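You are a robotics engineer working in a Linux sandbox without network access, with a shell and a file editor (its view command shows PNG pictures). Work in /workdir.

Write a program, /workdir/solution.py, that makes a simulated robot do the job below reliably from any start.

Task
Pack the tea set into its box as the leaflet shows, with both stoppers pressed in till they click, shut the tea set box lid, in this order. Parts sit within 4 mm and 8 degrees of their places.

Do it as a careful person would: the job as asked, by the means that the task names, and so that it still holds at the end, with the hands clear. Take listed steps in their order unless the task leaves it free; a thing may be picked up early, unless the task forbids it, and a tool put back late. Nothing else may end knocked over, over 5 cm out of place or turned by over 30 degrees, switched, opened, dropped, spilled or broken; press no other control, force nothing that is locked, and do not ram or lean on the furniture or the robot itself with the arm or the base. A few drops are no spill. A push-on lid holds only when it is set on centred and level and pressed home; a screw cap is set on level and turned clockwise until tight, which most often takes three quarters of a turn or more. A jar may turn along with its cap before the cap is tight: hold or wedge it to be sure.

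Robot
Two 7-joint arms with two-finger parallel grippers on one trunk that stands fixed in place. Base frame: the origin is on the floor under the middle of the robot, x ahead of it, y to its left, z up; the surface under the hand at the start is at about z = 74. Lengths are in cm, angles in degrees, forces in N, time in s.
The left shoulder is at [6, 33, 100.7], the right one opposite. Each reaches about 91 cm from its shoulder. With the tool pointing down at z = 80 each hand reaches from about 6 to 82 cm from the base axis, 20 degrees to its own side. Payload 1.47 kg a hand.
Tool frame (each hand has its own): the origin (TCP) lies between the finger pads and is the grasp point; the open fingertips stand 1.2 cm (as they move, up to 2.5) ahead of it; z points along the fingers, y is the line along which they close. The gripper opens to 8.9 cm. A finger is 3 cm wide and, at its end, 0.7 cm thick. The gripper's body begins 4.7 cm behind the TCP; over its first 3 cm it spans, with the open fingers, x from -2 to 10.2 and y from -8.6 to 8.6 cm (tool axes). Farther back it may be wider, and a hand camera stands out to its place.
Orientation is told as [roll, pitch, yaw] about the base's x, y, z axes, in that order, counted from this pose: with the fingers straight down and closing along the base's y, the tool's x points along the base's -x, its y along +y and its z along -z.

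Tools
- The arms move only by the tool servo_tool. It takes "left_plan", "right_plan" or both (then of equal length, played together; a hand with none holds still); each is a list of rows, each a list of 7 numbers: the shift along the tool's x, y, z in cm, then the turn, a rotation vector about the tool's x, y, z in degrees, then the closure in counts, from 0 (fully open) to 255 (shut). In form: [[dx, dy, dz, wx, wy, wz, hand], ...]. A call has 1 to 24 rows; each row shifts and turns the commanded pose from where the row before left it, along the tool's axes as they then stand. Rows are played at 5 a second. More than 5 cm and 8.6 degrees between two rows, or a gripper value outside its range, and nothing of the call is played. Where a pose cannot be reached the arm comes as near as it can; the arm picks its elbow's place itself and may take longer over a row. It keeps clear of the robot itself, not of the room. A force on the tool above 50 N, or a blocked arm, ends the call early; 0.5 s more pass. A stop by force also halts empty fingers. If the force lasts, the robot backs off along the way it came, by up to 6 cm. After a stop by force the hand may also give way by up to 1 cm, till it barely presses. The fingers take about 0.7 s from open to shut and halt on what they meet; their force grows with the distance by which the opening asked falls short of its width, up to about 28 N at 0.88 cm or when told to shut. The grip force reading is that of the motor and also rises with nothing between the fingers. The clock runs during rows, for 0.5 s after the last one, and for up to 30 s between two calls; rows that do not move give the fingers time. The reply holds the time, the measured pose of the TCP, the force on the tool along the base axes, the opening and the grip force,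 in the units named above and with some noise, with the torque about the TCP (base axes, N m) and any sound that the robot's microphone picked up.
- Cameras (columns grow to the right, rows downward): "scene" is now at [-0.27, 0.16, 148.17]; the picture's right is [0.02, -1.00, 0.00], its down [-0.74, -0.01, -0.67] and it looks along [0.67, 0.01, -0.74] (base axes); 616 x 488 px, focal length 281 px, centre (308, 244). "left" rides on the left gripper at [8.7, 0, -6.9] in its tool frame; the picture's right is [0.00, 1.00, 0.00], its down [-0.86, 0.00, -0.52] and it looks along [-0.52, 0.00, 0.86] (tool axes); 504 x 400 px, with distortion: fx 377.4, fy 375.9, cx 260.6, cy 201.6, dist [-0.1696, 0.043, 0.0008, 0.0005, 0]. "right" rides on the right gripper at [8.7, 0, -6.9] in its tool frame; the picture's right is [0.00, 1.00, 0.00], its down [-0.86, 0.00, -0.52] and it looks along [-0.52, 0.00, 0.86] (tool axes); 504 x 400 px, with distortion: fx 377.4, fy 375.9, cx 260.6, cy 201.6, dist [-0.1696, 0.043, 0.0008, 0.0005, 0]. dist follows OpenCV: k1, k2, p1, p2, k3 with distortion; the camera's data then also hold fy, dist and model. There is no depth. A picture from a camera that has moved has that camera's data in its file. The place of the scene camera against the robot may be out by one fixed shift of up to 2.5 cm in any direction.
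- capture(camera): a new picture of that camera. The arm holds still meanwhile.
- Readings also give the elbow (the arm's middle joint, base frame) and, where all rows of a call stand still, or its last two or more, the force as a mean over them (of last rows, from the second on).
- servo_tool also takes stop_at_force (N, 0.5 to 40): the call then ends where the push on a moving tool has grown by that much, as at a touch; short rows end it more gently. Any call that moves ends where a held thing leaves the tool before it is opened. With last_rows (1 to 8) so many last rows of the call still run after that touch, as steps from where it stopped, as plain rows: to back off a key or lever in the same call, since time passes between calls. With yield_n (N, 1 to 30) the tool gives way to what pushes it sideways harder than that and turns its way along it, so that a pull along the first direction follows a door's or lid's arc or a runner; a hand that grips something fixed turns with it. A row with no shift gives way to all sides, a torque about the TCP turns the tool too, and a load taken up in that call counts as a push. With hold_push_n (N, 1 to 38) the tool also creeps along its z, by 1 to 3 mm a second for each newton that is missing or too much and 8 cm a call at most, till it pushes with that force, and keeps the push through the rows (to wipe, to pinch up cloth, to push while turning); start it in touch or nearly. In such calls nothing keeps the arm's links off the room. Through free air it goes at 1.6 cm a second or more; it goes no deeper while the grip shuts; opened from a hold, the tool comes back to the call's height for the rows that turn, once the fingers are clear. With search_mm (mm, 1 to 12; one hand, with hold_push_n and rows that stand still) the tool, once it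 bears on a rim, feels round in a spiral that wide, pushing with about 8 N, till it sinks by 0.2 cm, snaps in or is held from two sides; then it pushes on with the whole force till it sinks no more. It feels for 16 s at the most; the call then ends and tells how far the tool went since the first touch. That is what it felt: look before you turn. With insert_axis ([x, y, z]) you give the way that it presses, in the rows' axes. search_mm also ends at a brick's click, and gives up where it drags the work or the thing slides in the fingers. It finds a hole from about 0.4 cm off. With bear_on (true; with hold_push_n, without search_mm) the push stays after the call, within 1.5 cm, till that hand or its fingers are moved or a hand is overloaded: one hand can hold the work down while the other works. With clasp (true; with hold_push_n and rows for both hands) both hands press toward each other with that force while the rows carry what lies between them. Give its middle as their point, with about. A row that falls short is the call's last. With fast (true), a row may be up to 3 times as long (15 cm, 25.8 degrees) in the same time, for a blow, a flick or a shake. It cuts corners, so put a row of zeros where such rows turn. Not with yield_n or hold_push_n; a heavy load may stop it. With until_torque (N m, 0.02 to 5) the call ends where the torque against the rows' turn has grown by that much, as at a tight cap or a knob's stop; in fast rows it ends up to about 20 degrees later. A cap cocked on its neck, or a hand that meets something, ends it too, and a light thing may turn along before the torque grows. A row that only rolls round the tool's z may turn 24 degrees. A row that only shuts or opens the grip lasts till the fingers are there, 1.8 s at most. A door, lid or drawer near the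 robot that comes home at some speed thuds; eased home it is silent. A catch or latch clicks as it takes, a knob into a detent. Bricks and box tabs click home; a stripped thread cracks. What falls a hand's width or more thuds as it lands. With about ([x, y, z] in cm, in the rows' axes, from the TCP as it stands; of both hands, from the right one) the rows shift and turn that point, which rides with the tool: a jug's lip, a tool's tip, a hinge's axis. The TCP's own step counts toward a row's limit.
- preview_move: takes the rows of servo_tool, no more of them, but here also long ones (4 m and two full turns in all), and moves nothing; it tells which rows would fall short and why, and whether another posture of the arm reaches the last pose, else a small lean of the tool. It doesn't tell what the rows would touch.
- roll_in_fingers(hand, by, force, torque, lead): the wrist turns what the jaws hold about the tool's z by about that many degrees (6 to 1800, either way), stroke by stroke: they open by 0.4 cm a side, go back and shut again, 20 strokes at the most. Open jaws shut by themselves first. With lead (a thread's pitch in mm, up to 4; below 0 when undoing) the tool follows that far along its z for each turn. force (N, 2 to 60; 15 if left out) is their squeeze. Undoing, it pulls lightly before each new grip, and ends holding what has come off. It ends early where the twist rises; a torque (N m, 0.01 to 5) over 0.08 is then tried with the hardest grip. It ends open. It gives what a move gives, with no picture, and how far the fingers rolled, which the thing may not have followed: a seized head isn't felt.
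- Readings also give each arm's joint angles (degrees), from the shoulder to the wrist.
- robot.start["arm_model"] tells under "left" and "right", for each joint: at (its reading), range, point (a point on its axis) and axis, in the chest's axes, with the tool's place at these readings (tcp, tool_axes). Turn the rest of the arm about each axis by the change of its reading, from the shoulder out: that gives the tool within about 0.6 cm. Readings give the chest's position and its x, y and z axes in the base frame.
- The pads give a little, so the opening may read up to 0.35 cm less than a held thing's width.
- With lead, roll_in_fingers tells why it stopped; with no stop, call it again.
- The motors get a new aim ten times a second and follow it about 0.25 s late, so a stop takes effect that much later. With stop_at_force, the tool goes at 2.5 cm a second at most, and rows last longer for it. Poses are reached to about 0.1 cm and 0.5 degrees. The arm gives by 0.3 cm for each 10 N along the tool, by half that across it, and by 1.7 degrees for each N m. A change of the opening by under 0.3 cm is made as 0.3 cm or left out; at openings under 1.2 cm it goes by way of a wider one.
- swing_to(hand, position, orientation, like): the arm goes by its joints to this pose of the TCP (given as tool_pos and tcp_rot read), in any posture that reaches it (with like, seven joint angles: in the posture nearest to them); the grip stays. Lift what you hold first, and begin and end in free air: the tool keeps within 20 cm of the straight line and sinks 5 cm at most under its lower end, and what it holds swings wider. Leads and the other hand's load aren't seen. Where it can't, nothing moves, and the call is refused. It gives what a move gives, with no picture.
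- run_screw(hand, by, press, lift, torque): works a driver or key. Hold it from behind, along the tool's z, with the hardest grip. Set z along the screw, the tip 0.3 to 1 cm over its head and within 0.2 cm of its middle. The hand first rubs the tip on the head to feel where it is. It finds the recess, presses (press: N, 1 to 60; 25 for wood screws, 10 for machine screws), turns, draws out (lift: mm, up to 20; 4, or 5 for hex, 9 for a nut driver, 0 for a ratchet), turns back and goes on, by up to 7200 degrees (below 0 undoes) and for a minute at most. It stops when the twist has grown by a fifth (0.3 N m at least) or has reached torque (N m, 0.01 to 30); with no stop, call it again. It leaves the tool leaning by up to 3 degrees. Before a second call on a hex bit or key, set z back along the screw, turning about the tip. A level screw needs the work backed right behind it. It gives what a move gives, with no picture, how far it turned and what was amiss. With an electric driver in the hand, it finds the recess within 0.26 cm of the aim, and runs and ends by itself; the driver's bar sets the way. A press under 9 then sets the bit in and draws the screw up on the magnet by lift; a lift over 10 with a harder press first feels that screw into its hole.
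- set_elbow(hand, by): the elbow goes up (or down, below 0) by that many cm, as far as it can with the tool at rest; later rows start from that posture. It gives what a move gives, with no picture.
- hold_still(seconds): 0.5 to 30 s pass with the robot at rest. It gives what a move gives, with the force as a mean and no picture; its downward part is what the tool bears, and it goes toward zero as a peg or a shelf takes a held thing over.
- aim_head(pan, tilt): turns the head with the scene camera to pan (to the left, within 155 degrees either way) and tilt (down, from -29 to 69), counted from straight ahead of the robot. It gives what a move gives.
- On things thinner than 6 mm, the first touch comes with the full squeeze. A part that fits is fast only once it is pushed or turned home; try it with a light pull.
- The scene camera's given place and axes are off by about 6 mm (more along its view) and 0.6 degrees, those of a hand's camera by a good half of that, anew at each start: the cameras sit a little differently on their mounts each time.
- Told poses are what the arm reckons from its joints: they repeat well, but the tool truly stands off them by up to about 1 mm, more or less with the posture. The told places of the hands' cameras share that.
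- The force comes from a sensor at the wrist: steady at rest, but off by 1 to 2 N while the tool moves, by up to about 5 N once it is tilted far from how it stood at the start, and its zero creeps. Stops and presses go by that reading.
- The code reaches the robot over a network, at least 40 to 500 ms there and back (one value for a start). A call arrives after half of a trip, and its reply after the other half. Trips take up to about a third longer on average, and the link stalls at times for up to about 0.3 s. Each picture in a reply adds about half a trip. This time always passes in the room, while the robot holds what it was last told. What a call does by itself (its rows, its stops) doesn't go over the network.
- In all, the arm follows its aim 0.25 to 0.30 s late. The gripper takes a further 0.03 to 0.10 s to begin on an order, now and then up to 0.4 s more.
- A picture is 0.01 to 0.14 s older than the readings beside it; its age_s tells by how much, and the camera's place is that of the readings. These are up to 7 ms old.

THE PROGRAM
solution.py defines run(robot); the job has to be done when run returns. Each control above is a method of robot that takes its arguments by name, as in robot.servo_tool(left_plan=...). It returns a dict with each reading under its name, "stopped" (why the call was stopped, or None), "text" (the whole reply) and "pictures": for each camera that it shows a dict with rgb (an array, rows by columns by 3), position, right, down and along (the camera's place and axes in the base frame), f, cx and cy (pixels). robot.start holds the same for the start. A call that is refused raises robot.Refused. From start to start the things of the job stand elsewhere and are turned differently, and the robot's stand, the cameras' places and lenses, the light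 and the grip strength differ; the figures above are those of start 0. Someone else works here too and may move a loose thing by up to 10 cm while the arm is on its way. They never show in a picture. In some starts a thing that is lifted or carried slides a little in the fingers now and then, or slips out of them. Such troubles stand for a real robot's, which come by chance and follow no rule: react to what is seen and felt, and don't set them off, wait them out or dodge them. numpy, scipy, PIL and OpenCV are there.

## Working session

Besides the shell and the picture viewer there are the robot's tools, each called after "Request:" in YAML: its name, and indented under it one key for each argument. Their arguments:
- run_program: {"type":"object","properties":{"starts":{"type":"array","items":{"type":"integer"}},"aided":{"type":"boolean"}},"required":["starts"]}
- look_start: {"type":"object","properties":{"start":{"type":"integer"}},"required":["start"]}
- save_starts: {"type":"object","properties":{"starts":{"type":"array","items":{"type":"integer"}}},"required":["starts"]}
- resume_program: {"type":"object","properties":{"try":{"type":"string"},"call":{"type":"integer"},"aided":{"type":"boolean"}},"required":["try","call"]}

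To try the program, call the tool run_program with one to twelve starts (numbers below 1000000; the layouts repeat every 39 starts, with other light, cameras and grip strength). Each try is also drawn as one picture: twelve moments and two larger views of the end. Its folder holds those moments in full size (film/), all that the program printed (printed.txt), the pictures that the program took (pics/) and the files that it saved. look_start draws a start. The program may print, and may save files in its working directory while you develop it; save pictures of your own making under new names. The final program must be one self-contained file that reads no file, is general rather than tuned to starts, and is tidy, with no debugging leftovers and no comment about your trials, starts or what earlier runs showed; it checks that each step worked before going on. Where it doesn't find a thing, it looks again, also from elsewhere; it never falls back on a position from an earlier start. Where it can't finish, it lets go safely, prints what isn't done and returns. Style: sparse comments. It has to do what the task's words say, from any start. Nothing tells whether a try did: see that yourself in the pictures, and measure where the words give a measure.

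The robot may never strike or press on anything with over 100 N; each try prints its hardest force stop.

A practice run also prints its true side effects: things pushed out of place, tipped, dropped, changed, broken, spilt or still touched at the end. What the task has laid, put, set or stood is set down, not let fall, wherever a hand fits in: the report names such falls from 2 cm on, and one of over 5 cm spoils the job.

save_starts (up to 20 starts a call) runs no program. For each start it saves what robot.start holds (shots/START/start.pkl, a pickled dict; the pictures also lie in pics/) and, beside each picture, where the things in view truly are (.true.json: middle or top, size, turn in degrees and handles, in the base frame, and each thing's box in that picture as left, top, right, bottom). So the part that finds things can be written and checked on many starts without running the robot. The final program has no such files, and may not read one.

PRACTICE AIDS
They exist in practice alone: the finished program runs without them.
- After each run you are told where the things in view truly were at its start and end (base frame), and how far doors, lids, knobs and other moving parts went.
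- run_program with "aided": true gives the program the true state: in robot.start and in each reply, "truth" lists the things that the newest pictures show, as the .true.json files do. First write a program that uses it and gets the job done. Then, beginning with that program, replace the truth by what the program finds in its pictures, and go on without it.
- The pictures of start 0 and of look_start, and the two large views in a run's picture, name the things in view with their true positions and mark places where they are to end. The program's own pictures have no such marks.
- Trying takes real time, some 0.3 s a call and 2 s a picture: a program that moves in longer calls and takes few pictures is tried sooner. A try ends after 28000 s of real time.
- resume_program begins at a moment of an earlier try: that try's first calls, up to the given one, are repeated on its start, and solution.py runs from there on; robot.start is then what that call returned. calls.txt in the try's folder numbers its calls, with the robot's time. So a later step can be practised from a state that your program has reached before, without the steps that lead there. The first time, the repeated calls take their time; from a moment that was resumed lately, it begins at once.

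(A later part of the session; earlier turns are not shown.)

```bash
cd /workdir; cat src/c_vision.py
```

```text
# ---------------------------------------------------------------- seeing

class View:
    """One picture with its camera. tone holds two tints and the log of the brightness."""

    def __init__(self, picture, balance=(0, 0)):
        self.told = frame(picture['position'])
        self.told[:3, :3] = Rotation.from_matrix(
            np.transpose([picture['right'], picture['down'], picture['along']])).as_matrix()
        self.pose = self.told
        self.focal = np.array([picture['f'], picture.get('fy', picture['f'])])
        self.centre = np.array([picture['cx'], picture['cy']]) - 0.5
        self.dist = np.array(picture.get('dist', np.zeros(5)), float)
        rgb = cv2.GaussianBlur(picture['rgb'].astype(np.float32), (0, 0), 0.8) + 10
        red, green, blue = np.log(rgb).transpose(2, 0, 1)
        self.tone = np.dstack([green - red - balance[0], green - blue - balance[1],
                               np.log(rgb.mean(2))]).astype(np.float32)
        self.size = np.array(red.shape[::-1])
        self.covered = np.zeros(red.shape, np.float32)
        self.solids = []

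    def mount(self, eye):
        self.pose = self.told @ frame(eye[:3], eye[3:6])

    def but(self, **changes):
        other = copy.copy(self)
        other.__dict__.update(changes)
        return other

    @property
    def position(self):
        return self.pose[:3, 3]

    def depth(self, points):
        return (points - self.position) @ self.pose[:3, 2]

    def scale(self, points):
        return self.focal[0] / np.maximum(self.depth(points), 1)

    def project(self, points):
        local = (points - self.position) @ self.pose[:3, :3]
        xy = local[..., :2] / np.maximum(local[..., 2:], 0.5)
        r2 = np.minimum((xy**2).sum(-1, keepdims=True), 2)
        k1, k2, p1, p2, k3 = self.dist
        skew = 2 * xy.prod(-1, keepdims=True) * [p1, p2] + (r2 + 2 * xy**2) * [p2, p1]
        return (xy * (1 + r2 * (k1 + r2 * (k2 + r2 * k3))) + skew) * self.focal + self.centre

    def point_at(self, pixels, z):
        xy = (np.reshape(pixels, (-1, 1, 2)) - self.centre) / self.focal
        xy = cv2.undistortPoints(xy, np.eye(3), self.dist)[:, 0]
        rays = np.c_[xy, np.ones(len(xy))] @ self.pose[:3, :3].T
        return self.position + rays * (z - self.position[2]) / np.minimum(rays[:, 2:], -0.05)

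    def sample(self, pixels, image=None, outside=np.nan):
        image = self.tone if image is None else image
        flat = np.ascontiguousarray(pixels, np.float32).reshape(-1, 2)
        rows = np.resize(flat, (len(flat) // 256 + 1, 256, 2)).astype(np.float32)
        values = cv2.remap(image, rows, None, cv2.INTER_LINEAR, borderValue=(outside,) * 4)
        return values.reshape((-1,) + image.shape[2:])[:len(flat)].reshape(pixels.shape[:-1] + image.shape[2:])

    def cover_balls(self, centres, radii):
        near = self.depth(centres) > radii + 0.5
        for pixel, r in zip(self.project(centres[near]), radii[near] * self.scale(centres[near])):
            cv2.circle(self.covered, tuple(pixel.astype(int).tolist()), int(r), 1, -1)

    def paint(self, points, image, value=1, grow=0):
        if self.depth(points).min() > 1:
            hull = cv2.convexHull(self.project(points).round().astype(np.int32))
            cv2.fillConvexPoly(image, hull, value)
            if grow:
                cv2.polylines(image, [hull], True, value, 2 * grow)

    def shows(self, points):
        return (self.sample(self.project(points), self.covered, 1) < 0.5) & in_sight(self.position, points, self.solids)


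def in_sight(eye, points, solids):
    clear = np.ones(points.shape[:-1], bool)
    for planes in solids:
        start = points @ planes[:, :3].T - planes[:, 3]
        end = eye @ planes[:, :3].T - planes[:, 3]
        share = start / (start - end + 1e-9)
        enter = np.where(start > 0, np.where(end > 0, 2, share), 0).max(-1)
        leave = np.where(end > 0, share, 1).min(-1)
        clear &= enter >= leave
    return clear


def step_size(difference):
    return norm(difference * [2.5, 2.0, 1.0])


def silhouette(view, kind, pose, n=56):
    """Edge samples of the part's outline as this view sees it, in the part's frame."""
    pixels = view.project(apply(pose, kind.cloud))
    hull = cv2.convexHull(pixels.astype(np.float32), clockwise=True, returnPoints=False)[:, 0]
    hull = np.r_[hull, hull[0]]
    run = np.r_[0, np.cumsum(norm(np.diff(pixels[hull], axis=0)))]
    at = (np.arange(n) + 0.5) * run[-1] / n
    i = np.searchsorted(run, at) - 1
    a, b = kind.cloud[hull[i]], kind.cloud[hull[i + 1]]
    points = a + (b - a) * ((at - run[i]) / (run[i + 1] - run[i]))[:, None]
    real = norm(points[:, :2]) < np.interp(points[:, 2], kind.z, kind.r) + 0.05 if kind.round else (
        np.hypot(points[:, 1], points[:, 2] - 1.5) > 1.4)
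    return np.stack([points, (b - a) / norm(b - a)[:, None]], 1)[real]


def on_screen(view, edges, pose):
    """Pixels and outward normals of edge samples, for one pose or a stack of them."""
    pixels = view.project(apply(pose, edges[:, 0]))
    along = view.project(apply(pose, edges[:, 0] + 0.01 * edges[:, 1])) - pixels
    return pixels, along[..., ::-1] * [-1, 1] / (norm(along)[..., None] + 1e-9)


def contrast(view, pixels, normals, reach):
    return np.nan_to_num(step_size(view.sample(pixels - reach * normals) - view.sample(pixels + reach * normals)))


def find_edges(view, edges, pose, span, brighter_outside=False):
    """For each sample, where within span cm of it the picture has a step."""
    points = apply(pose, edges[:, 0])
    pixels, normals = on_screen(view, edges, pose)
    reach = max(2.0, span * float(np.median(view.scale(points))))
    offsets = np.arange(-np.ceil(2 * reach) - 3, np.ceil(2 * reach) + 4) / 2
    lines = view.sample(pixels[:, None] + normals[:, None] * offsets[:, None])
    change = lines[:, 4:] - lines[:, :-4]
    strength = np.nan_to_num(change[..., 2] if brighter_outside else step_size(change))
    offsets = offsets[2:-2]
    peak = (strength[:, 1:-1] >= strength[:, 2:]) & (strength[:, 1:-1] > strength[:, :-2])
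    merit = peak * np.minimum(strength[:, 1:-1], 0.3) * np.exp(-0.7 * (offsets[1:-1] / reach)**2)
    best, rows = merit.argmax(1) + 1, np.arange(len(edges))
    before, top, after = (strength[rows, best + k] for k in (-1, 0, 1))
    offset = offsets[best] + 0.25 * (before - after) / np.minimum(before - 2 * top + after, -1e-6)
    shown = view.shows(points)
    found = shown & (merit.max(1) > 0) & (top > 0.04)
    return edges[found, 0], (pixels + normals * offset[:, None])[found], normals[found], shown.sum()


def misfit(view, pose, found):
    points, pixels, normals, _ = found
    return ((view.project(apply(pose, points)) - pixels) * normals).sum(1)


def adjust(residuals, x, spread, softness):
    """Robust least squares; spread tells how far each unknown is expected to be from zero."""
    free = np.flatnonzero(spread)
    for _ in range(3):
        r = residuals(x)
        J = np.transpose([(residuals(x + 0.01 * np.eye(len(x))[i]) - r) / 0.01 for i in free])
        weighted = J.T / (1 + (r / softness)**2) / softness**2 / 4
        prior = np.asarray(spread, float)[free]**-2
        x = x.copy()
        x[free] -= np.linalg.solve(weighted @ J + np.diag(prior), weighted @ r + prior * x[free])
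    return x


def fit(view, edges_at, pose, spread, spans, brighter_outside=False, axes=None):
    """Move a pose onto the picture's edges. Gives the pose and the share of edges that agree.

    spread holds three shifts and three turns, in the frame of the given axes or that of the pose.
    """
    basis = pose if axes is None else axes
    offset = inverse(basis) @ pose

    def shift(x):
        return basis @ frame(x[:3], x[3:]) @ offset

    x = np.zeros(6)
    for span in spans:
        found = find_edges(view, edges_at(shift(x)), shift(x), span, brighter_outside)
        if len(found[0]) < 8:
            return pose, 0.0
        softness = max(0.5, 0.25 * span * float(view.scale(shift(x)[:3, 3])))
        x = adjust(lambda y: misfit(view, shift(y), found), x, spread, softness)
    tolerance = max(0.9, 0.07 * float(view.scale(shift(x)[:3, 3])))
    return shift(x), float((np.abs(misfit(view, shift(x), found)) < tolerance).sum() / max(found[3], 16))


def marks_of(view, kind, pose):
    """Edge samples that show how the part is turned, without those behind its body."""
    if not kind.tubes:
        return kind.marks
    eye, edges = apply(inverse(pose), view.position), [kind.marks]
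    for tube, side in itertools.product(kind.tubes, (1, -1)):
        out = np.cross(np.gradient(tube[:, :3], axis=0), eye - tube[:, :3])
        edges.append(outline(tube[:, :3] + side * tube[:, 3:] * out / norm(out)[:, None], closed=False))
    edges = np.concatenate(edges)
    rays = edges[:, None, 0] + np.linspace(0, 8, 17)[:, None] * (eye - edges[:, None, 0]) / norm(eye)
    return edges[(norm(rays[..., :2]) > np.interp(rays[..., 2], kind.z, kind.r, 0, 0)).all(1)]


def fit_part(view, kind, pose, spread, spans, marks=False, axes=None):
    def edges_at(T):
        return np.r_[silhouette(view, kind, T), kind.inner, marks_of(view, kind, T) if marks else NO_EDGES]
    return fit(view, edges_at, pose, spread, spans, axes=axes)


def crispness(view, pixels, normals, reach, full=0.1):
    """From 0 to 1, how much more the picture changes across each edge sample than along it."""
    across, along = (contrast(view, pixels, d, reach) for d in (normals, normals[..., ::-1] * [-1, 1]))
    return np.clip((across - along) / full, 0, 1)


def turn_of(view, kind, pose):
    """The pose turned so that the part's marks lie on edges, and how clear a match that is."""
    turns, reach = np.arange(0, kind.period, 2.0), max(1.2, 0.08 * float(view.scale(pose[:3, 3])))

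    def match(turned):
        marks = marks_of(view, kind, turned)
        pixels, normals = on_screen(view, marks, turned)
        shown = view.shows(apply(turned, marks[:, 0]))
        if kind is POT_LID:
            around = np.sort(view.sample(pixels + 1.5 * reach * normals)[:, 2])
            return np.nan_to_num(around[1] - view.sample(pixels.mean(0))[2]) * shown.all()
        return (crispness(view, pixels, normals, reach, 0.2) - 0.15) @ shown / 30

    score = ndimage.gaussian_filter1d([match(pose @ frame(turn=a)) for a in turns], 1, mode='wrap')
    best = score.argmax()
    rival = score[np.abs(wrap(turns - turns[best], kind.period)) > 20].max()
    return pose @ frame(turn=turns[best]), float(score[best] - rival)


def coloured(tone, colour, table):
    """Which samples have this colour, given the brightness of the table around them."""
    measures = bearing(tone) % 360, norm(tone[..., :2]), tone[..., 2] - table
    return np.any([np.all([(low <= value) & (value < high) for value, (low, high) in zip(measures, ranges)], 0)
                   for ranges in COLOURS[colour]], 0)


def likeness(view, kind, pose):
    """How much the picture looks like this kind at this pose, and the share of its outline in view."""
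    edges = silhouette(view, kind, pose)
    pixels, normals = on_screen(view, edges, pose)
    shown = view.shows(apply(pose, edges[:, 0]))
    if shown.sum() < 12:
        return 0.0, 0.0
    pixels, normals, scale = pixels[shown], normals[shown], float(view.scale(pose[:3, 3]))

    def crisp(pixels, normals):
        return crispness(view, pixels, normals, max(1.5, 0.08 * scale)).mean()

    def around(*distances):
        return np.nan_to_num(view.sample(pixels[:, None] + normals[:, None] * np.c_[list(distances)] * scale), nan=4.0)

    inside, outside = around(-0.2, -0.4, -0.6), around(max(0.3, 3.5 / scale))
    table = np.percentile(around(1.0, 1.5)[..., 2], 65)
    heart = view.sample(view.project(apply(pose, circle(*kind.heart[:2], 16))))
    runs_on = coloured(outside, kind.colour, inside[..., 2].mean() + 0.4 if kind.colour == 'black' else table)
    sharp = crisp(pixels, normals)
    signs = np.array([sharp, crisp(*on_screen(view, kind.inner, pose)) if kind.rings else sharp,
                      coloured(inside, kind.colour, table).mean(), 1 - runs_on.mean(),
                      (norm(outside[..., :2]) < 0.1).mean(), coloured(heart, kind.heart[2], table).mean()])
    return float(np.prod((0.1 + 0.9 * signs)**[0.75, 0.15, 0.3, 0.6, 0.25, 0.35])), shown.mean()


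def blobs(view):
    """(kind, pose) for each patch of colour that could be a part on the table."""
    tone = cv2.GaussianBlur(view.tone, (0, 0), 1.2)
    scale = float(view.scale(view.point_at(view.centre, TABLE)[0]))
    shrink = max(1.0, scale / 2)
    small = cv2.resize(np.clip(40 * tone[..., 2], 0, 255).astype(np.uint8), None, fx=1 / shrink, fy=1 / shrink)
    table = cv2.resize(cv2.medianBlur(small, 29), tuple(view.size.tolist())) / 40
    found = []
    for colour in dict.fromkeys(kind.patch[0] for kind in KINDS):
        mask = coloured(tone, colour, table) & (view.covered == 0)
        mask = cv2.morphologyEx(mask.astype(np.uint8), cv2.MORPH_OPEN, np.ones((3, 3)))
        mask = cv2.morphologyEx(mask, cv2.MORPH_CLOSE, np.ones((int(0.4 * scale) | 1,) * 2))
        holes, count = ndimage.label(mask == 0)
        mask[(np.bincount(holes.ravel(), minlength=count + 1) < 22 * scale**2)[holes]] = 1
        depth = cv2.GaussianBlur(cv2.distanceTransform(np.pad(mask, 1), cv2.DIST_L2, 5)[1:-1, 1:-1], (0, 0), 1.5)
        peaks = np.argwhere((depth == ndimage.maximum_filter(depth, int(2 * scale))) & (depth > 0.5 * scale)
                            & (depth < 6 * scale))
        labels, taken = ndimage.label(mask)[0], []
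        for row, column in sorted(peaks.tolist(), key=lambda p: -depth[p[0], p[1]]):
            point, turn = view.point_at([column, row], TABLE + 1.8)[0], 0.0
            if colour == 'bamboo':
                patch = view.point_at(np.argwhere(labels == labels[row, column])[::5, ::-1], TABLE + 1)
                if len(patch) < 5 or norm(np.ptp(patch, axis=0)) > 18:
                    continue
                point, turn = patch.mean(0), bearing(np.linalg.eigh(np.cov(patch[:, :2].T))[1][:, 1])
            if view.shows(point[None])[0] and all(norm(point - other) > 2.0 for other in taken):
                taken.append(point)
                found += [(kind, frame([*view.point_at(view.project(point), TABLE + kind.patch[1])[0, :2], TABLE], turn))
                          for kind in KINDS if kind.patch[0] == colour]
    return found


def search(view, edges, pose, reach, width, turns=(0,), brighter_outside=False):
    """The pose on a grid around the given one whose edges lie on the strongest steps."""
    shifts = np.arange(-reach, reach + 1e-6, 1.2 * width)
    poses = pose @ np.array([frame((x, y, 0), a) for x, y, a in grid(shifts, shifts, turns)])
    pixels, normals = on_screen(view, edges[view.shows(apply(pose, edges[:, 0]))], poses)
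    normals = normals * max(2.0, width * float(view.scale(pose[:3, 3])))
    change = view.sample(pixels + normals) - view.sample(pixels - normals)
    score = np.clip(np.nan_to_num(change[..., 2] if brighter_outside else step_size(change)), -0.1, 0.3)
    return poses[score.sum(1).argmax()]


@dataclass
class Sighting:
    kind: Kind
    pose: np.ndarray
    score: float
    shown: float


def judge(view, guesses):
    """Sightings for those of the guesses (kind, pose on the table) that the picture bears out."""
    sightings = []
    for kind, pose in guesses:
        pose = search(view, np.r_[silhouette(view, kind, pose, 32), kind.inner[::2]], pose, 1.3, 0.16,
                      (0,) if kind.round else (-5, 0, 5))
        if likeness(view, kind, pose)[0] > 0.15:
            pose, agree = fit_part(view, kind, pose, (1, 1, 0, 0, 0, 0 if kind.round else 10), (0.3, 0.2, 0.15))
            score, shown = likeness(view, kind, pose)
            score *= np.sqrt(agree) * min(1, shown / 0.7) * FAINT.get(kind, 1)
            if shown > 0.55 and score > 0.3:
                sightings.append(Sighting(kind, pose, score, shown))
    return sightings


def detect(view, sightings):
    """The sightings in one list for each thing, the likeliest first."""
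    groups, taken = [], np.zeros(view.covered.shape, np.uint8)
    for one in sorted(sightings, key=lambda s: -s.score - 0.12 * s.kind.radius - 0.3 * (s.kind is BLACK_CADDY and s.score > 0.48)):
        rivals = [group for group in groups
                  if norm((group[0].pose - one.pose)[:2, 3]) < 0.85 * (group[0].kind.radius + one.kind.radius)]
        points = apply(one.pose, one.kind.cloud)
        if rivals:
            if all(other.kind is not one.kind for other in rivals[0]) and one.kind.colour == rivals[0][0].kind.colour:
                rivals[0].append(one)
        elif one.score > 0.42 and view.sample(view.project(points), taken, 0).mean() < 0.5:
            groups.append([one])
            view.paint(points, taken)
    return groups


def foam_edges(view, box):
    """The pockets and the foam's border, which a wall hides where the camera looks over it."""
    walls = WALL_EDGES.copy()
    toward = apply(inverse(box), view.position) - walls[:, 0]
    walls[(toward * np.cross(walls[:, 1], UP)).sum(1) < 0, 0, 2] = RIM
    return np.r_[BOX_EDGES, walls]


def find_pockets(view, box, reach):
    """The box's pose from the pockets in its foam, and the share of their edges that agree."""
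    box = search(view, BOX_EDGES[::3], box, reach, 0.35, (-2, 0, 2) if reach > 2 else (0,), True)
    return fit(view, lambda _: BOX_EDGES, box, (1, 1, 0.3, 0, 0, 2), (0.8, 0.4, 0.2), True)


def fit_mount(views, boxes):
    """How the camera sits on its hand, and the box's pose, from where several views have the box."""
    found = [find_edges(view, BOX_EDGES, box, 0.15, True) for view, box in zip(views, boxes)]
    start = frame([*boxes[-1][:2, 3], TABLE], yaw_of(boxes[-1]))

    def placed(x):
        for view in views:
            view.mount(x)
        return start @ frame((x[6], x[7], 0), x[8])

    def residuals(x):
        box = placed(x)
        return np.concatenate([misfit(view, box, edges) for view, edges in zip(views, found)])

    x = np.zeros(9)
    for softness in (30, 5, 1, 0.6):
        x = adjust(residuals, x, np.array([0.3] * 3 + [0.3] * 3 + [2, 2, 2]) * max(1, softness / 2), softness)
    return x[:6], placed(x)
```

```bash
cd /workdir/dev; cat tturn.py cturn.py crop.py tsit.py; ls -la /tmp/turnset.pkl
```

```text
from pics import *
import sys,collections,time
K={k.name:k for k in KINDS}
S=pickle.load(open('/tmp/turnset.pkl','rb')); R=collections.defaultdict(list); t0=time.time()
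for n,o in enumerate(S):
    if o['kind'] not in sys.argv[1].split(',') or o['tilt']>2: continue
    k=K[o['kind']];p=o['p'];p['pic']['rgb']=cv2.imdecode(p['pic']['rgb'],1);v=mkview(p);v.solids=box_solids(p['box'],p['angle'])
    Q,c=turn_of(v,k,o['pose']@frame(turn=37)); e=wrap(yaw_of(Q)-yaw_of(o['pose']),k.period)
    Q2,a=fit_part(v,k,Q,(0.1,0.1,0.05,0,0,4),(0.25,0.12),marks=True)
    R[o['kind'],'near' if v.scale(Q[:3,3])>18 else 'far'].append((n,e,wrap(yaw_of(Q2)-yaw_of(o['pose']),k.period),c,v.scale(Q[:3,3]),Q[2,3]>74.3))
np.set_printoptions(precision=2,suppress=True,linewidth=200)
for key,L in sorted(R.items()):
    L=np.array(L,float);g=abs(L[:,1])<6
    print(key,len(L),'good',g.sum(),'err %.1f %.1f  fit %.1f %.1f'%(L[g,1].mean(),L[g,1].std(),L[g,2].mean(),L[g,2].std()),'clarity',np.percentile(L[g,3],[5,25,50,90]))
    print('   bad',[(int(l[0]),int(l[1]),round(float(l[3]),2),int(l[5])) for l in L[~g]][:24])
print(time.time()-t0)
from crop import *
S=pickle.load(open('/tmp/turnset.pkl','rb')); ims=[]
for n in map(int,sys.argv[2:]):
    o=S[n];p=o['p'];p['pic']['rgb']=cv2.imdecode(p['pic']['rgb'],1);ims.append(crop(p,K[o['kind']],o['pose'],half=float(sys.argv[1]),size=300,t='%d %s'%(n,p['who'][-3:][0][:9])))
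sheet(ims,5)
# crop.py kind run:idx ... : crops round the believed part of that kind
from pics import *
import sys
K={k.name:k for k in KINDS}
def crop(p,k,T,half=8,size=380,t='',draw=True):
    v=mkview(p); c=v.project(apply(T,(0,0,k.height/2))); s=float(v.scale(T[:3,3]))*half; z=size/(2*s)
    M=np.array([[-z,0,size/2+z*c[0]],[0,-z,size/2+z*c[1]]])
    im=cv2.warpAffine(p['pic']['rgb'][...,::-1].copy(),M,(size,size),flags=cv2.INTER_CUBIC)
    if draw:
      for x in v.project(apply(T,np.r_[silhouette(v,k,T),k.inner,k.marks][:,0])):
        cv2.circle(im,tuple(((M[:,:2]@x+M[:,2])*16).astype(int).tolist()),12,(255,0,255),-1,cv2.LINE_AA,4)
    cv2.putText(im,str(t),(5,20),0,0.6,(0,0,255),2); return im
def pose_in(p,k):
    if p['load'] and p['load'][0]==k.name: return p['tool']@p['load'][1]
    return min((T for n,T,s in p['parts'] if n==k.name),key=lambda T:norm(T[:3,3]-p['tool'][:3,3]))
if __name__=='__main__':
    k=K[sys.argv[1]]; ims=[]
    for a in sys.argv[2:]:
        r,i=a.split(':'); p=pics('024_start'+r+'' if '_' not in r else r)[int(i)] if 1 else 0
        ims.append(crop(p,k,pose_in(p,k),t=a))
    sheet(ims,4)
from pics import *
import sys,collections
from replay import Fake
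K={k.name:k for k in KINDS}
S=collections.defaultdict(list)
for d in sorted(glob.glob('/workdir/runs/%s*'%sys.argv[1])):
    r=d.split('/')[-1]
    if not glob.glob(d+'/pics.pkl'): continue
    for i,p in enumerate(pics(r)):
        if p['who'][-3:]==['pack','look','look']:
            pk=Packer.__new__(Packer);w=pk.world=World();w.box=p['box'];w.parts=[Part(K[k],T,seat=None if j is None else SEATS[j]) for k,T,j in p['parts']]
            v=mkview(p);v.solids=box_solids(w.box,108);q=w.parts[-1];ok=pk.sits_well(v,q);off=inverse(w.seat_pose(q.seat))@q.pose
            S[q.kind.name].append((r[4:].replace('start',''),i,ok,norm(off[:3,3]),off[2,3],lean_of(off),wrap(yaw_of(off),q.kind.period or 1e-9)))
for n,L in S.items():
    g=np.array([l[3:] for l in L if l[2]]);print(n.ljust(14),len(g),'mean',g.mean(0),'max',abs(g).max(0),[(l[0],l[1],np.round(l[3:],2).tolist()) for l in L if not l[2]])
-rw-r--r-- 1 agent agent 163474221 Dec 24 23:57 /tmp/turnset.pkl
```

```bash
cd /workdir/dev; cat pics.py | head -40; ./py crop.py pitcher 027_start42:44 027_start47:25 027_start64:28 027_start64:31 027_start72:36 027_start72:37 027_start64:30 027_start51:70
```

```text
from load import *
import pickle,glob
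def pics(run):
    P=pickle.load(open(glob.glob(f"/workdir/runs/{run}"+("" if "start" in run else "*")+f"/pics.pkl")[0],'rb'))
    for p in P: p['pic']['rgb']=cv2.imdecode(p['pic']['rgb'],1)
    return P
def mkview(p,eye=None):
    v=View(p['pic'],p['balance'] if p['balance'] is not None else (0,0))
    if p['side']!='scene':
        v.mount(p['eye'] if eye is None else eye); b=finger_balls(p['opening']); v.cover_balls(apply(p['tool'],b[:,:3]),b[:,3]+0.4)
    return v
class Canvas:
    def __init__(s,p,k=2): s.k=k; s.im=cv2.resize(p['pic']['rgb'][...,::-1],None,fx=k,fy=k,interpolation=cv2.INTER_CUBIC)
    def dots(s,px,c,r=1):
        for x in np.reshape(px,(-1,2)):
            if np.isfinite(x).all() and abs(x).max()<3000: cv2.circle(s.im,tuple((((x+0.5)*s.k-0.5)*16).round().astype(int).tolist()),int(r*16),c,-1,cv2.LINE_AA,4)
    def out(s,t=''):
        im=np.ascontiguousarray(s.im[::-1,::-1]); cv2.putText(im,str(t),(5,20),0,0.6,(0,0,255),2); return im
def sheet(ims,cols,f='/workdir/dev/v.png'):
    ims=list(ims)
    while len(ims)%cols: ims.append(np.zeros_like(ims[0]))
    cv2.imwrite(f,np.vstack([np.hstack(ims[i:i+cols]) for i in range(0,len(ims),cols)]))
```

View /workdir/dev/v.png

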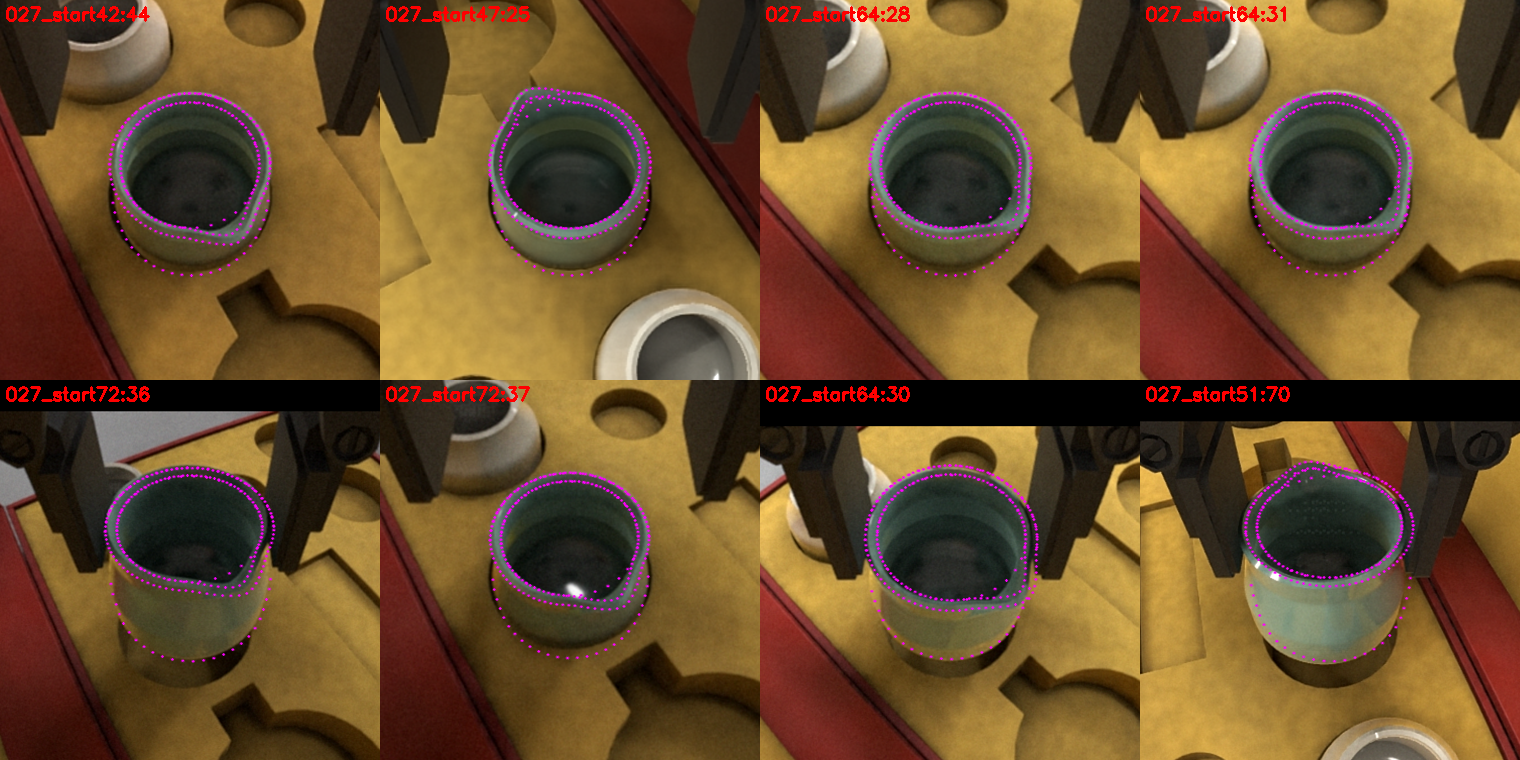

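```bash
cd /workdir; grep -A4 -E "PIC (70) " runs/027_start51/trace.txt | cut -c1-170; grep -A4 -E "PIC (36) " runs/027_start72/trace.txt | cut -c1-170; grep -h "## calibrate" runs/027_start{51,72,64,42}/trace.txt | cut -c1-200; for s in 42 44 47 51 64 72; do echo $s; awk '/PIC/{side=$4} /sight_load .* agree/{n++; if(n%2==0) print substr(side,1,1), $0}' runs/027_start$s/trace.txt | sed 's/\[/ /g; s/\]/ /g' | awk '{for(i=1;i<=NF;i++) if($i=="d") {y[$1]=y[$1] " " $(i+2)}} END{for(k in y) print k, y[k]}' | cut -c1-200; done
```

```text
240 PIC 70 right put>sight_load>look>look
    sight_load pitcher agree 0.54 d [ 0.01 -0.09 -0.01] rot [-0.22  0.04  0.93]
    sight_load pitcher agree 0.86 d [ 0.2  -0.21  0.16] rot [-0.15  0.01 -0.25]
    refit_box box agree 0.95 d [-0.21 -0.07  0.  ] rot [ 0.    0.   -0.39]
241 499 r pack>put>align>line 3 [ 61.44 -11.16  84.19] [ 0.1  0.1 72.3] F [ 0.5  1.1 -0.4] o 5.16 26.3 J [ 22  32   0  95   0  54 129] M [-0.16  0.08  0.02] 
115 PIC 36 right put>sight_load>look>look
    sight_load pitcher agree 0.75 d [-0.08 -0.04  0.02] rot [-0.17 -0.11  1.69]
    sight_load pitcher agree 0.84 d [-0.07 -0.07  0.09] rot [ 0.37 -0.68 -2.2 ]
    refit_box box agree 0.95 d [ 0.17  0.19 -0.  ] rot [0.   0.   0.31]
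116 222 r pack>put>align>line 3 [68.58 -8.75 84.32] [  -0.2   -0.1 -126.9] F [-0.3  0.4 -0.7] o 5.28 26.2 J [ 21  48   1  67   0  65 -32] M [-0.03 -0.05  0.01] 
  ## calibrate (array([-0.1 , -0.09, -0.53,  0.01, -0.35,  0.45]), array([-0.01,  0.02], dtype=float32), array([54.98, -5.7 , 74.  ]), -91.24)
  ## calibrate (array([ 0.04,  0.04, -0.11,  0.1 , -1.05,  1.53]), array([-0.04,  0.05], dtype=float32), array([54.84, -5.67, 74.  ]), -91.58)
  ## calibrate (array([ 0.1 , -0.06,  0.01,  0.24, -0.26,  0.42]), array([-0.03,  0.  ], dtype=float32), array([63.11, -1.93, 74.  ]), -95.47)
  ## calibrate (array([-0.24,  0.4 , -0.18,  0.12,  0.27,  0.24]), array([-0.02,  0.  ], dtype=float32), array([63.23, -2.12, 74.  ]), -95.11)
  ## calibrate (array([-0.18,  0.14, -0.34,  0.27, -0.28,  0.24]), array([-0.02,  0.02], dtype=float32), array([59.9 ,  4.03, 74.  ]), -90.43)
  ## calibrate (array([-0.08, -0.09,  0.07, -0.03,  0.02, -0.14]), array([-0., -0.], dtype=float32), array([60.02,  4.04, 74.  ]), -89.82)
  ## calibrate (array([ 0.3 , -0.17, -0.64, -0.6 ,  0.31, -0.04]), array([-0.  , -0.01], dtype=float32), array([69.9 ,  4.33, 74.  ]), -93.84)
  ## calibrate (array([-0.06, -0.14, -0.22,  0.11,  0.06, -0.46]), array([-0.06,  0.01], dtype=float32), array([69.75,  4.42, 74.  ]), -93.55)
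42
l  -0.07 -0.12 -0.02 0.01 -0.01 -0.04 -0.06 0. -0.03 0.01 -0. -0.12 -0.02 -0.01 -0.03 -0.01 -0.07 -0.02 0. 0.02 -0.02 -0.18 0.03 -0.03 0.01 -0.01 -0.05 -0.05 0.03 -0.01 0.03 -0.09 0.01 -0.05 0. 0.01 -
r  0. -0.08 0.07
44
l  0.04 0.1 0.05 -0.01 -0.01 -0. -0.02 0.07 -0.17 -0.15 -0.13 0.08 0.11 0.04 0.12 -0.01
r  0.05 0.03 0.01 0. 0.03 -0.01 0.08
47
l  0.05 0.12 0.03 -0.07 0.08 0.04 0.13 0.06 0.03 0.05 0.05
r  -0.01 0. -0.05 -0.06 -0.05 -0.04 0.03 0.02
51
l  -0.14 0.09 0.09 -0. 0. 0.01 0.13 0.03 0.01 -0.02 -0.01 0.08 0.03 -0.02 -0.03 -0.16 -0.1
r  -0.19 -0.21 -0.06 -0.1 -0.17 -0.14 -0.02 -0.18 -0.06 -0.05
64
l  0.07 0.08 0.01 -0.02 -0.01 0.06 -0.02
r  0.01 0.05 -0.02 0. -0.02
72
l  0.03 -0.02 0.02 0.11 -0.07 -0.04 0.07 -0.06 0.13
r  -0.04 -0.07 -0.03 -0.02 0.09 -0.02 -0.04 -0.02 0.01
```

```bash
cd /workdir/dev; cat > mkclose.py <<'E'
from pics import *
K={k.name:k for k in KINDS};S=[]
for d in sorted(glob.glob('/workdir/runs/0[12]*')):
    if not glob.glob(d+'/pics.pkl') or int(d.split('/')[-1][:3])<19: continue
    P=pickle.load(open(d+'/pics.pkl','rb'))
    for i,p in enumerate(P):
        if p['side']=='scene' or 'parts' not in p: continue
        w=p['who'];mode='hand' if 'sight_load' in w else 'seat' if w[-3:]==['pack','look','look'] else 'hover' if 'reach_for' in w[-3:] else None
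        if not mode or (mode!='hand' and not p['parts']): continue
        if mode=='hand': n,T=p['load'][0],p['tool']@p['load'][1]
        else: n,T=min(((q[0],q[1]) for q in p['parts']),key=lambda q:norm(apply(q[1],(0,0,K[q[0]].height))-p['tool'][:3,3]+[0,0,5]))
        if not K[n].period: continue
        ts=[t for t in p['truth'] if t['name'].endswith(n.split()[-1]) and 'box' not in t['name'] and norm(np.array(t['centre'])-apply(T,(0,0,K[n].height/2)))<1.5]
        if ts: S.append(dict(run=d.split('/')[-1],i=i,mode=mode,kind=n,pose=T,t=ts[0],p={k:v for k,v in p.items() if k!='truth'}))
pickle.dump(S,open('/tmp/close.pkl','wb'))
import collections;print(collections.Counter((s['kind'],s['mode']) for s in S))
E
./py mkclose.py; df -h /tmp /workdir | tail -2; du -sh /workdir/runs
```

```text
Counter({('pot', 'hand'): 75, ('pot', 'hover'): 26, ('pitcher', 'hover'): 22, ('pot lid', 'hover'): 19, ('pitcher', 'hand'): 18, ('pitcher', 'seat'): 16, ('pot lid', 'hand'): 13, ('pot lid', 'seat'): 12, ('pot', 'seat'): 11, ('scoop', 'hover'): 11, ('tea pet', 'hover'): 10, ('tea pet', 'hand'): 10, ('tea pet', 'seat'): 10, ('scoop', 'hand'): 9, ('scoop', 'seat'): 9})
/dev/vda        252G  3.6G   78G   5% /
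/dev/vda        252G  3.6G   78G   5% /
1.6G	/workdir/runs
```

```bash
cd /workdir/dev; cat > tclose.py <<'E'
from pics import *
import load,sys,collections
K={k.name:k for k in KINDS}
np.set_printoptions(precision=1,suppress=True,linewidth=200)
def cases(name):
    for o in pickle.load(open('/tmp/close.pkl','rb')):
        if o['kind']!=name or o['t'].get('tilt',0)>4: continue
        p=o['p'];p['pic']['rgb']=cv2.imdecode(p['pic']['rgb'],1);v=mkview(p);v.solids=box_solids(p['box'],p['angle'])
        if o['mode']=='hand':
            w=p['opening'];tip=tip_ahead(w)
            v=v.but(covered=0*v.covered,solids=[cuboid(p['tool'],(-1.55,1.55),y,(tip-5,tip+0.05)) for y in ((w/2,w/2+1.3),(-w/2-1.3,-w/2))])
        if o['mode']=='seat': v.solids=v.solids+[cuboid(p['box'],(-HALF_X,HALF_X),(-HALF_Y,HALF_Y),(0,FOAM))]
        yield o,v
def report(name,f):
    R=collections.defaultdict(list)
    for o,v in C: R[o['mode']].append(wrap(yaw_of(f(o,v))-o['t']['yaw'],K[o['kind']].period))
    print(name.ljust(10),' '.join('%s %.1f±%.1f max %.0f'%(m,np.mean(e),np.std(e),np.abs(e).max()) for m,e in R.items()))
    return R
if __name__=='__main__':
    k=K[sys.argv[1]];C=list(cases(k.name))
    report('believed',lambda o,v:o['pose'])
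    report('turn',lambda o,v:turn_of(v,k,o['pose'])[0])
    def centred(o,v): return fit_part(v,k,o['pose'],(0.3,0.3,0.12,2,2,0),(0.5,0.25,0.12),True)[0]
    report('c+turn',lambda o,v:turn_of(v,k,centred(o,v))[0])
    for s in (0,5,-5):
        report('fit%d'%s,lambda o,v:fit_part(v,k,o['pose']@frame(turn=s),(0.3,0.3,0.12,2,2,6),(0.5,0.25,0.12),True)[0])
    if k is PITCHER:
      for s in (0,5,-5):
        report('rim%d'%s,lambda o,v:fit(v,lambda T:k.marks,centred(o,v)@frame(turn=s),(0.3,0.3,0.12,2,2,8),(0.3,0.2,0.12))[0])
E
./py tclose.py pitcher;  ./py tclose.py 'pot lid'; ./py tclose.py pot; ./py tclose.py 'tea pet'
```

```text
believed   hover -1.1±40.7 max 142 hand 0.5±2.1 max 5 seat 0.6±2.0 max 5
turn       hover 9.8±32.6 max 88 hand 5.9±31.0 max 130 seat -12.9±43.9 max 170
c+turn     hover 0.4±5.3 max 20 hand 4.8±31.6 max 134 seat 1.3±6.3 max 9
fit0       hover -2.5±40.8 max 142 hand 0.6±2.3 max 6 seat 0.5±0.8 max 3
fit5       hover 1.1±40.4 max 144 hand 3.4±3.7 max 11 seat 1.4±1.8 max 8
fit-5      hover -5.1±40.8 max 137 hand -1.2±1.7 max 4 seat -0.8±1.9 max 7
rim0       hover -1.8±41.0 max 144 hand 0.4±2.1 max 6 seat 0.5±1.1 max 4
rim5       hover 0.6±40.7 max 146 hand 1.8±3.2 max 11 seat 1.5±2.4 max 8
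rim-5      hover -4.3±40.4 max 135 hand -0.5±1.8 max 4 seat -0.1±1.0 max 3
believed   hover 0.1±2.7 max 9 hand -1.2±2.1 max 8 seat -1.6±2.5 max 8
turn       hover -7.8±21.9 max 88 hand 11.3±79.1 max 164 seat -16.3±45.8 max 144
c+turn     hover -0.2±2.4 max 7 hand 20.5±50.9 max 162 seat -19.4±49.3 max 158
fit0       hover -0.2±2.0 max 7 hand -1.4±1.8 max 5 seat -2.4±3.0 max 10
fit5       hover 2.3±2.4 max 6 hand 2.4±2.2 max 6 seat 0.3±3.5 max 8
fit-5      hover -3.1±2.1 max 9 hand -5.1±2.3 max 9 seat -5.9±2.0 max 10
believed   hover -5.8±56.4 max 174 hand 5.1±40.9 max 176 seat 0.5±3.0 max 8
turn       hover -0.1±0.9 max 2 hand -1.7±10.2 max 46 seat 0.3±1.2 max 2
c+turn     hover -0.1±0.8 max 2 hand -2.4±8.8 max 36 seat -0.2±0.9 max 2
fit0       hover -5.8±56.7 max 176 hand 5.0±40.9 max 179 seat 0.1±2.2 max 5
fit5       hover -2.9±56.5 max 179 hand -6.2±41.4 max 180 seat 4.4±3.6 max 12
fit-5      hover -9.2±56.4 max 178 hand 0.9±41.1 max 177 seat -3.8±2.5 max 7
believed   hover -0.6±1.4 max 3 hand 0.1±1.2 max 3 seat -0.3±0.7 max 2
turn       hover -0.4±8.7 max 20 hand 2.1±5.1 max 12 seat -0.1±1.4 max 4
c+turn     hover -0.8±0.9 max 2 hand -0.7±0.8 max 2 seat -0.5±0.8 max 2
fit0       hover -0.5±0.6 max 2 hand -0.6±0.9 max 2 seat -0.4±0.3 max 1
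fit5       hover -0.3±0.6 max 1 hand 0.5±1.1 max 2 seat -0.0±0.3 max 1
fit-5      hover -0.9±0.7 max 3 hand -1.2±0.7 max 3 seat -0.7±0.4 max 1
```

```bash
cd /workdir/dev; cat > tpolar.py <<'E'
from tclose import *
k=PITCHER;C=list(cases('pitcher'));ims=[]
for n,(o,v) in enumerate(C):
    if n%4: continue
    T=frame(o['pose'][:3,3],o['t']['yaw']); T=fit_part(v,k,T,(0.3,0.3,0.12,2,2,0),(0.5,0.25,0.12),True)[0]
    a=np.arange(-90,90,0.5);r=np.arange(3.6,1.6,-0.02)
    P=np.stack([-r[:,None]*cos(a),-r[:,None]*sin(a),0*r[:,None]*a+5.12],-1)
    im=v.sample(v.project(apply(T,P.reshape(-1,3))),o['p']['pic']['rgb'][...,::-1].astype(np.float32),0).reshape(len(r),len(a),3)
    im=np.ascontiguousarray(np.clip(im*1.6,0,255).astype(np.uint8))
    for x in k.marks[::2,0]:
        cv2.circle(im,(int((wrap(bearing(-x))+90)*2),int((3.6-norm(x[:2]))/0.02)),1,(255,0,255),-1)
    cv2.putText(im,'%d %s %d'%(n,o['mode'],wrap(bearing(v.position-T[:3,3])-yaw_of(T)-180)),(3,12),0,0.45,(0,0,255),1);ims.append(im)
sheet(ims,4)
E
./py tpolar.py
```

```text
(no output)
```

View /workdir/dev/v.png

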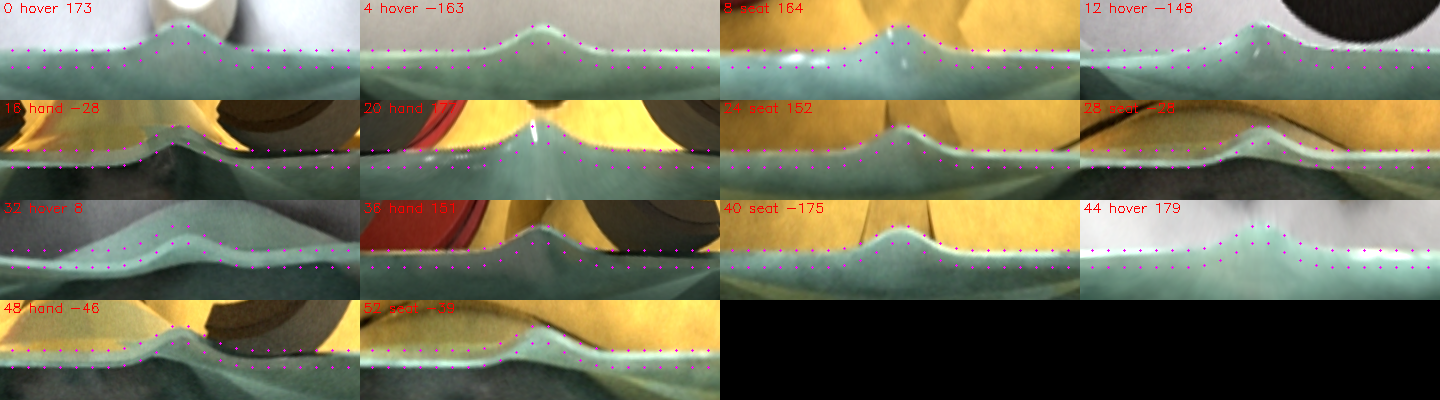

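```bash
cd /workdir/dev; cat > flip.py <<'E'
from tclose import *
from scipy.optimize import least_squares
np.set_printoptions(precision=3)
k=PITCHER;C=list(cases('pitcher'))
A=np.arange(-180,180,4)
def rim(x,inner):
    r0,z0,a,dz=x[4*inner:4*inner+4];w,e,s=x[8:11]
    f=np.clip(1-(np.hypot(A,s)-s)/w,0,1)**e
    return outline(np.c_[-(r0+a*f)*cos(A),-(r0+a*f)*sin(A),z0+dz*f])
def seen(v,T,x):
    eye=apply(inverse(T),v.position);o,i=rim(x,0),rim(x,1)
    c=cos(bearing(o[:,0])-bearing(eye))
    return c<0.3,c>-0.2
x=np.array([2.59,5.15,0.62,0,2.25,5.12,0.35,0,31,1.5,5.]);poses=[]
for o,v in C:
    T=frame(o['pose'][:3,3],o['t']['yaw']); poses.append(fit_part(v,k,T,(0.3,0.3,0.12,2,2,0),(0.5,0.25,0.12))[0])
for it,span in enumerate((0.25,0.15,0.12,0.1)):
    D=[]
    for n,(o,v) in enumerate(C):
        mo,mi=seen(v,poses[n],x);E=np.r_[rim(x,0)[mo],rim(x,1)[mi]]
        poses[n]=fit(v,lambda T:np.r_[E,silhouette(v,k,T)[:][silhouette(v,k,T)[:,0,2]<4.5]],poses[n],(0.3,0.3,0.12,2,2,0),(0.15,0.1))[0]
        for inner,m in ((0,mo),(1,mi)):
            R=rim(x,inner);f=find_edges(v,R[m],poses[n],span)
            idx=np.array([np.argmin(norm(R[:,0]-p)) for p in f[0]],int);D.append((n,inner,idx,f))
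    def res(x):
        R=[rim(x,0),rim(x,1)]
        return np.concatenate([misfit(C[n][1],poses[n],(R[i][idx,0],)+f[1:])/C[n][1].scale(poses[n][:3,3]) for n,i,idx,f in D]+[(x[[1,5,3,7]]-[5.15,5.12,0,0])*[3,3,.1,.1]])
    r=least_squares(res,x,loss='soft_l1',f_scale=0.015);x=r.x;print(x,np.median(abs(r.fun)))
E
./py flip.py
```

```text
[  2.593   5.148   0.519   0.027   2.26    5.141   0.139  -0.435  25.873  21.149 145.524] 0.01842166977882683
[   2.596    5.146    0.516    0.028    2.254    5.127    0.004   -0.789 5652.782 2407.356   70.161] 0.014547974122105132
[    2.597     5.147     0.509     0.031     2.247     5.114     0.013    -0.781 29658.691 11943.3      65.661] 0.013716886405347975
[    2.597     5.148     0.508     0.028     2.245     5.11      0.012    -0.791 30781.047 14249.593    75.772] 0.013514598301938727
```

```bash
cd /workdir/dev; cat > tlip.py <<'E'
from tclose import *
import time
k=PITCHER;C=list(cases('pitcher'))
a=np.arange(-180,180,4);f=np.exp(-(a/18)**2)
M=np.r_[outline(np.c_[-(2.6+.51*f)*cos(a),-(2.6+.51*f)*sin(a),0*a+5.15]),outline(np.c_[-2.25*cos(a),-2.25*sin(a),5.11-.79*f][::-1])]
def marks(v,T):
    eye=apply(inverse(T),v.position)-M[:,0]
    return M[(np.cross(M[:,1],UP)*eye).sum(1)<0.12*norm(eye)]
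def edges(v,T):
    s=silhouette(v,k,T);return np.r_[s[s[:,0,2]<4.5],marks(v,T)]
def edges2(v,T): return np.r_[silhouette(v,k,T),k.inner,marks(v,T)]
def centred(o,v): return fit_part(v,k,o['pose'],(0.3,0.3,0.12,2,2,0),(0.5,0.25,0.12))[0]
def turn(v,T,step=3):
    turns,sc=np.arange(0,360,step),float(v.scale(T[:3,3]));reach=max(1.2,0.08*sc);S=[]
    for t in turns:
        Q=T@frame(turn=t);m=marks(v,Q);m=m[np.abs(wrap(bearing(-m[:,0])))<26];px,nr=on_screen(v,m,Q)
        base=m.copy();base[:,0,:2]*=np.minimum(1,2.6/norm(m[:,0,:2]))[:,None];base[:,0,2]=5.13
        sh=v.shows(apply(Q,m[:,0]));pb=v.project(apply(Q,base[:,0]))
        away=norm(px-pb)>2*reach
        S.append(((crispness(v,px,nr,reach,0.2)-away*crispness(v,pb,on_screen(v,base,Q)[1],reach,0.2))*sh).sum()/max(len(m),1))
    S=ndimage.gaussian_filter1d(S,1,mode='wrap');b=S.argmax()
    return T@frame(turn=turns[b]),S[b]-S[np.abs(wrap(turns-turns[b]))>20].max()
for s in (0,6,-6):
    for nm,E in (('e',edges),('e2',edges2)):
        report('%s%d'%(nm,s),lambda o,v:fit(v,lambda T:E(v,T),frame(o['pose'][:3,3],o['t']['yaw']+s),(0.3,0.3,0.12,2,2,8),(0.5,0.25,0.12))[0])
k.marks=M
load.__dict__.update(marks_of=lambda v,kk,T:marks(v,T)) if 0 else None
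import solution_mod as sm
E
cat load.py; sed -i '$d' tlip.py; cat >> tlip.py <<'E'
turn_of.__globals__['marks_of']=lambda v,kk,T:marks(v,T)
R=report('turn',lambda o,v:turn_of(v,k,centred(o,v))[0])
R=report('turn2',lambda o,v:turn(v,centred(o,v))[0])
R=report('turn+fit',lambda o,v:fit(v,lambda T:edges(v,T),turn_of(v,k,centred(o,v))[0],(0.3,0.3,0.12,2,2,8),(0.3,0.2,0.12))[0])
print([round(turn_of(v,k,centred(o,v))[1],2) for o,v in C])
E
./py tlip.py
```

```text
import glob
SRC=''.join(open(f).read() for f in sorted(glob.glob('/workdir/src/*.py')))
open('/tmp/sol_all.py','w').write(SRC)
import sys;sys.path.insert(0,'/tmp')
from sol_all import *
np.set_printoptions(precision=2,suppress=True,linewidth=170)Traceback (most recent call last):
  File "/workdir/dev/tlip.py", line 25, in <module>
    report('%s%d'%(nm,s),lambda o,v:fit(v,lambda T:E(v,T),frame(o['pose'][:3,3],o['t']['yaw']+s),(0.3,0.3,0.12,2,2,8),(0.5,0.25,0.12))[0])
    ~~~~~~^^^^^^^^^^^^^^^^^^^^^^^^^^^^^^^^^^^^^^^^^^^^^^^^^^^^^^^^^^^^^^^^^^^^^^^^^^^^^^^^^^^^^^^^^^^^^^^^^^^^^^^^^^^^^^^^^^^^^^^^^^^^^^^^
  File "/workdir/dev/tclose.py", line 16, in report
    for o,v in C: R[o['mode']].append(wrap(yaw_of(f(o,v))-o['t']['yaw'],K[o['kind']].period))
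               ^
NameError: name 'C' is not defined
```

```bash
cd /workdir/dev; sed -i 's/^k=PITCHER;C=list(cases(.pitcher.))/import tclose;k=PITCHER;C=tclose.C=list(cases("pitcher"))/' tlip.py; ./py tlip.py
```

```text
e0         hover -0.1±1.9 max 4 hand 0.4±1.8 max 6 seat 0.4±1.6 max 6
e20        hover -0.1±1.8 max 4 hand 0.4±2.0 max 6 seat 0.4±1.4 max 5
e6         hover 1.0±3.1 max 12 hand 2.5±2.7 max 8 seat 0.4±0.8 max 2
e26        hover 1.0±2.7 max 9 hand 2.3±2.6 max 7 seat 0.5±0.8 max 2
e-6        hover -1.1±2.8 max 12 hand -1.5±2.1 max 7 seat -0.3±1.0 max 3
e2-6       hover -1.1±2.5 max 10 hand -1.7±2.6 max 9 seat -0.5±1.1 max 4
turn       hover 0.1±1.9 max 6 hand -3.2±11.8 max 50 seat -0.4±1.9 max 4
turn2      hover -0.2±2.6 max 8 hand -3.5±11.0 max 47 seat -1.4±2.5 max 7
turn+fit   hover 0.2±2.0 max 4 hand -2.0±11.7 max 49 seat 0.1±0.8 max 2
[0.39, 0.25, 0.19, 0.14, 0.24, 0.16, 0.28, 0.27, 0.17, 0.24, 0.01, 0.16, 0.22, 0.17, 0.12, 0.38, 0.32, 0.36, 0.33, 0.23, 0.14, 0.21, 0.3, 0.19, 0.12, 0.43, 0.27, 0.32, 0.19, 0.26, 0.25, 0.24, 0.08, 0.18, 0.24, 0.24, 0.18, 0.13, 0.12, 0.12, 0.12, 0.43, 0.18, 0.23, 0.38, 0.05, 0.22, 0.25, 0.29, 0.09, 0.1, 0.17, 0.13, 0.28, 0.36, 0.3]
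```

```bash
cd /workdir/dev; sed -i '/^for s in (0,6,-6)/,$d' tlip.py; cat > tlip2.py <<'E'
from tlip import *
ims=[]
for n,(o,v) in enumerate(C):
    es=[]
    for s in (0,6,-6):
        T,ag=fit(v,lambda T:edges(v,T),frame(o['pose'][:3,3],o['t']['yaw']+s),(0.3,0.3,0.12,2,2,8),(0.5,0.25,0.12));es.append(round(wrap(yaw_of(T)-o['t']['yaw'])))
    if max(map(abs,es))>4:
        T=fit(v,lambda T:edges(v,T),frame(o['pose'][:3,3],o['t']['yaw']),(0.3,0.3,0.12,2,2,0),(0.5,0.25,0.12))[0]
        c=v.project(apply(T,(0,0,4.5))); s=float(v.scale(T[:3,3]))*4.5;size=300; z=size/(2*s)
        Mx=np.array([[-z,0,size/2+z*c[0]],[0,-z,size/2+z*c[1]]])
        im=cv2.warpAffine(o['p']['pic']['rgb'][...,::-1].copy(),Mx,(size,size),flags=cv2.INTER_CUBIC)
        for x in v.project(apply(T,edges(v,T)[:,0])): cv2.circle(im,tuple(((Mx[:,:2]@x+Mx[:,2])*16).astype(int).tolist()),12,(255,0,255),-1,cv2.LINE_AA,4)
        cv2.putText(im,'%d %s %s'%(n,o['mode'],es),(5,20),0,0.6,(0,0,255),2);ims.append(im)
sheet(ims[:10],5)
E
./py tlip2.py
```

```text
(no output)
```

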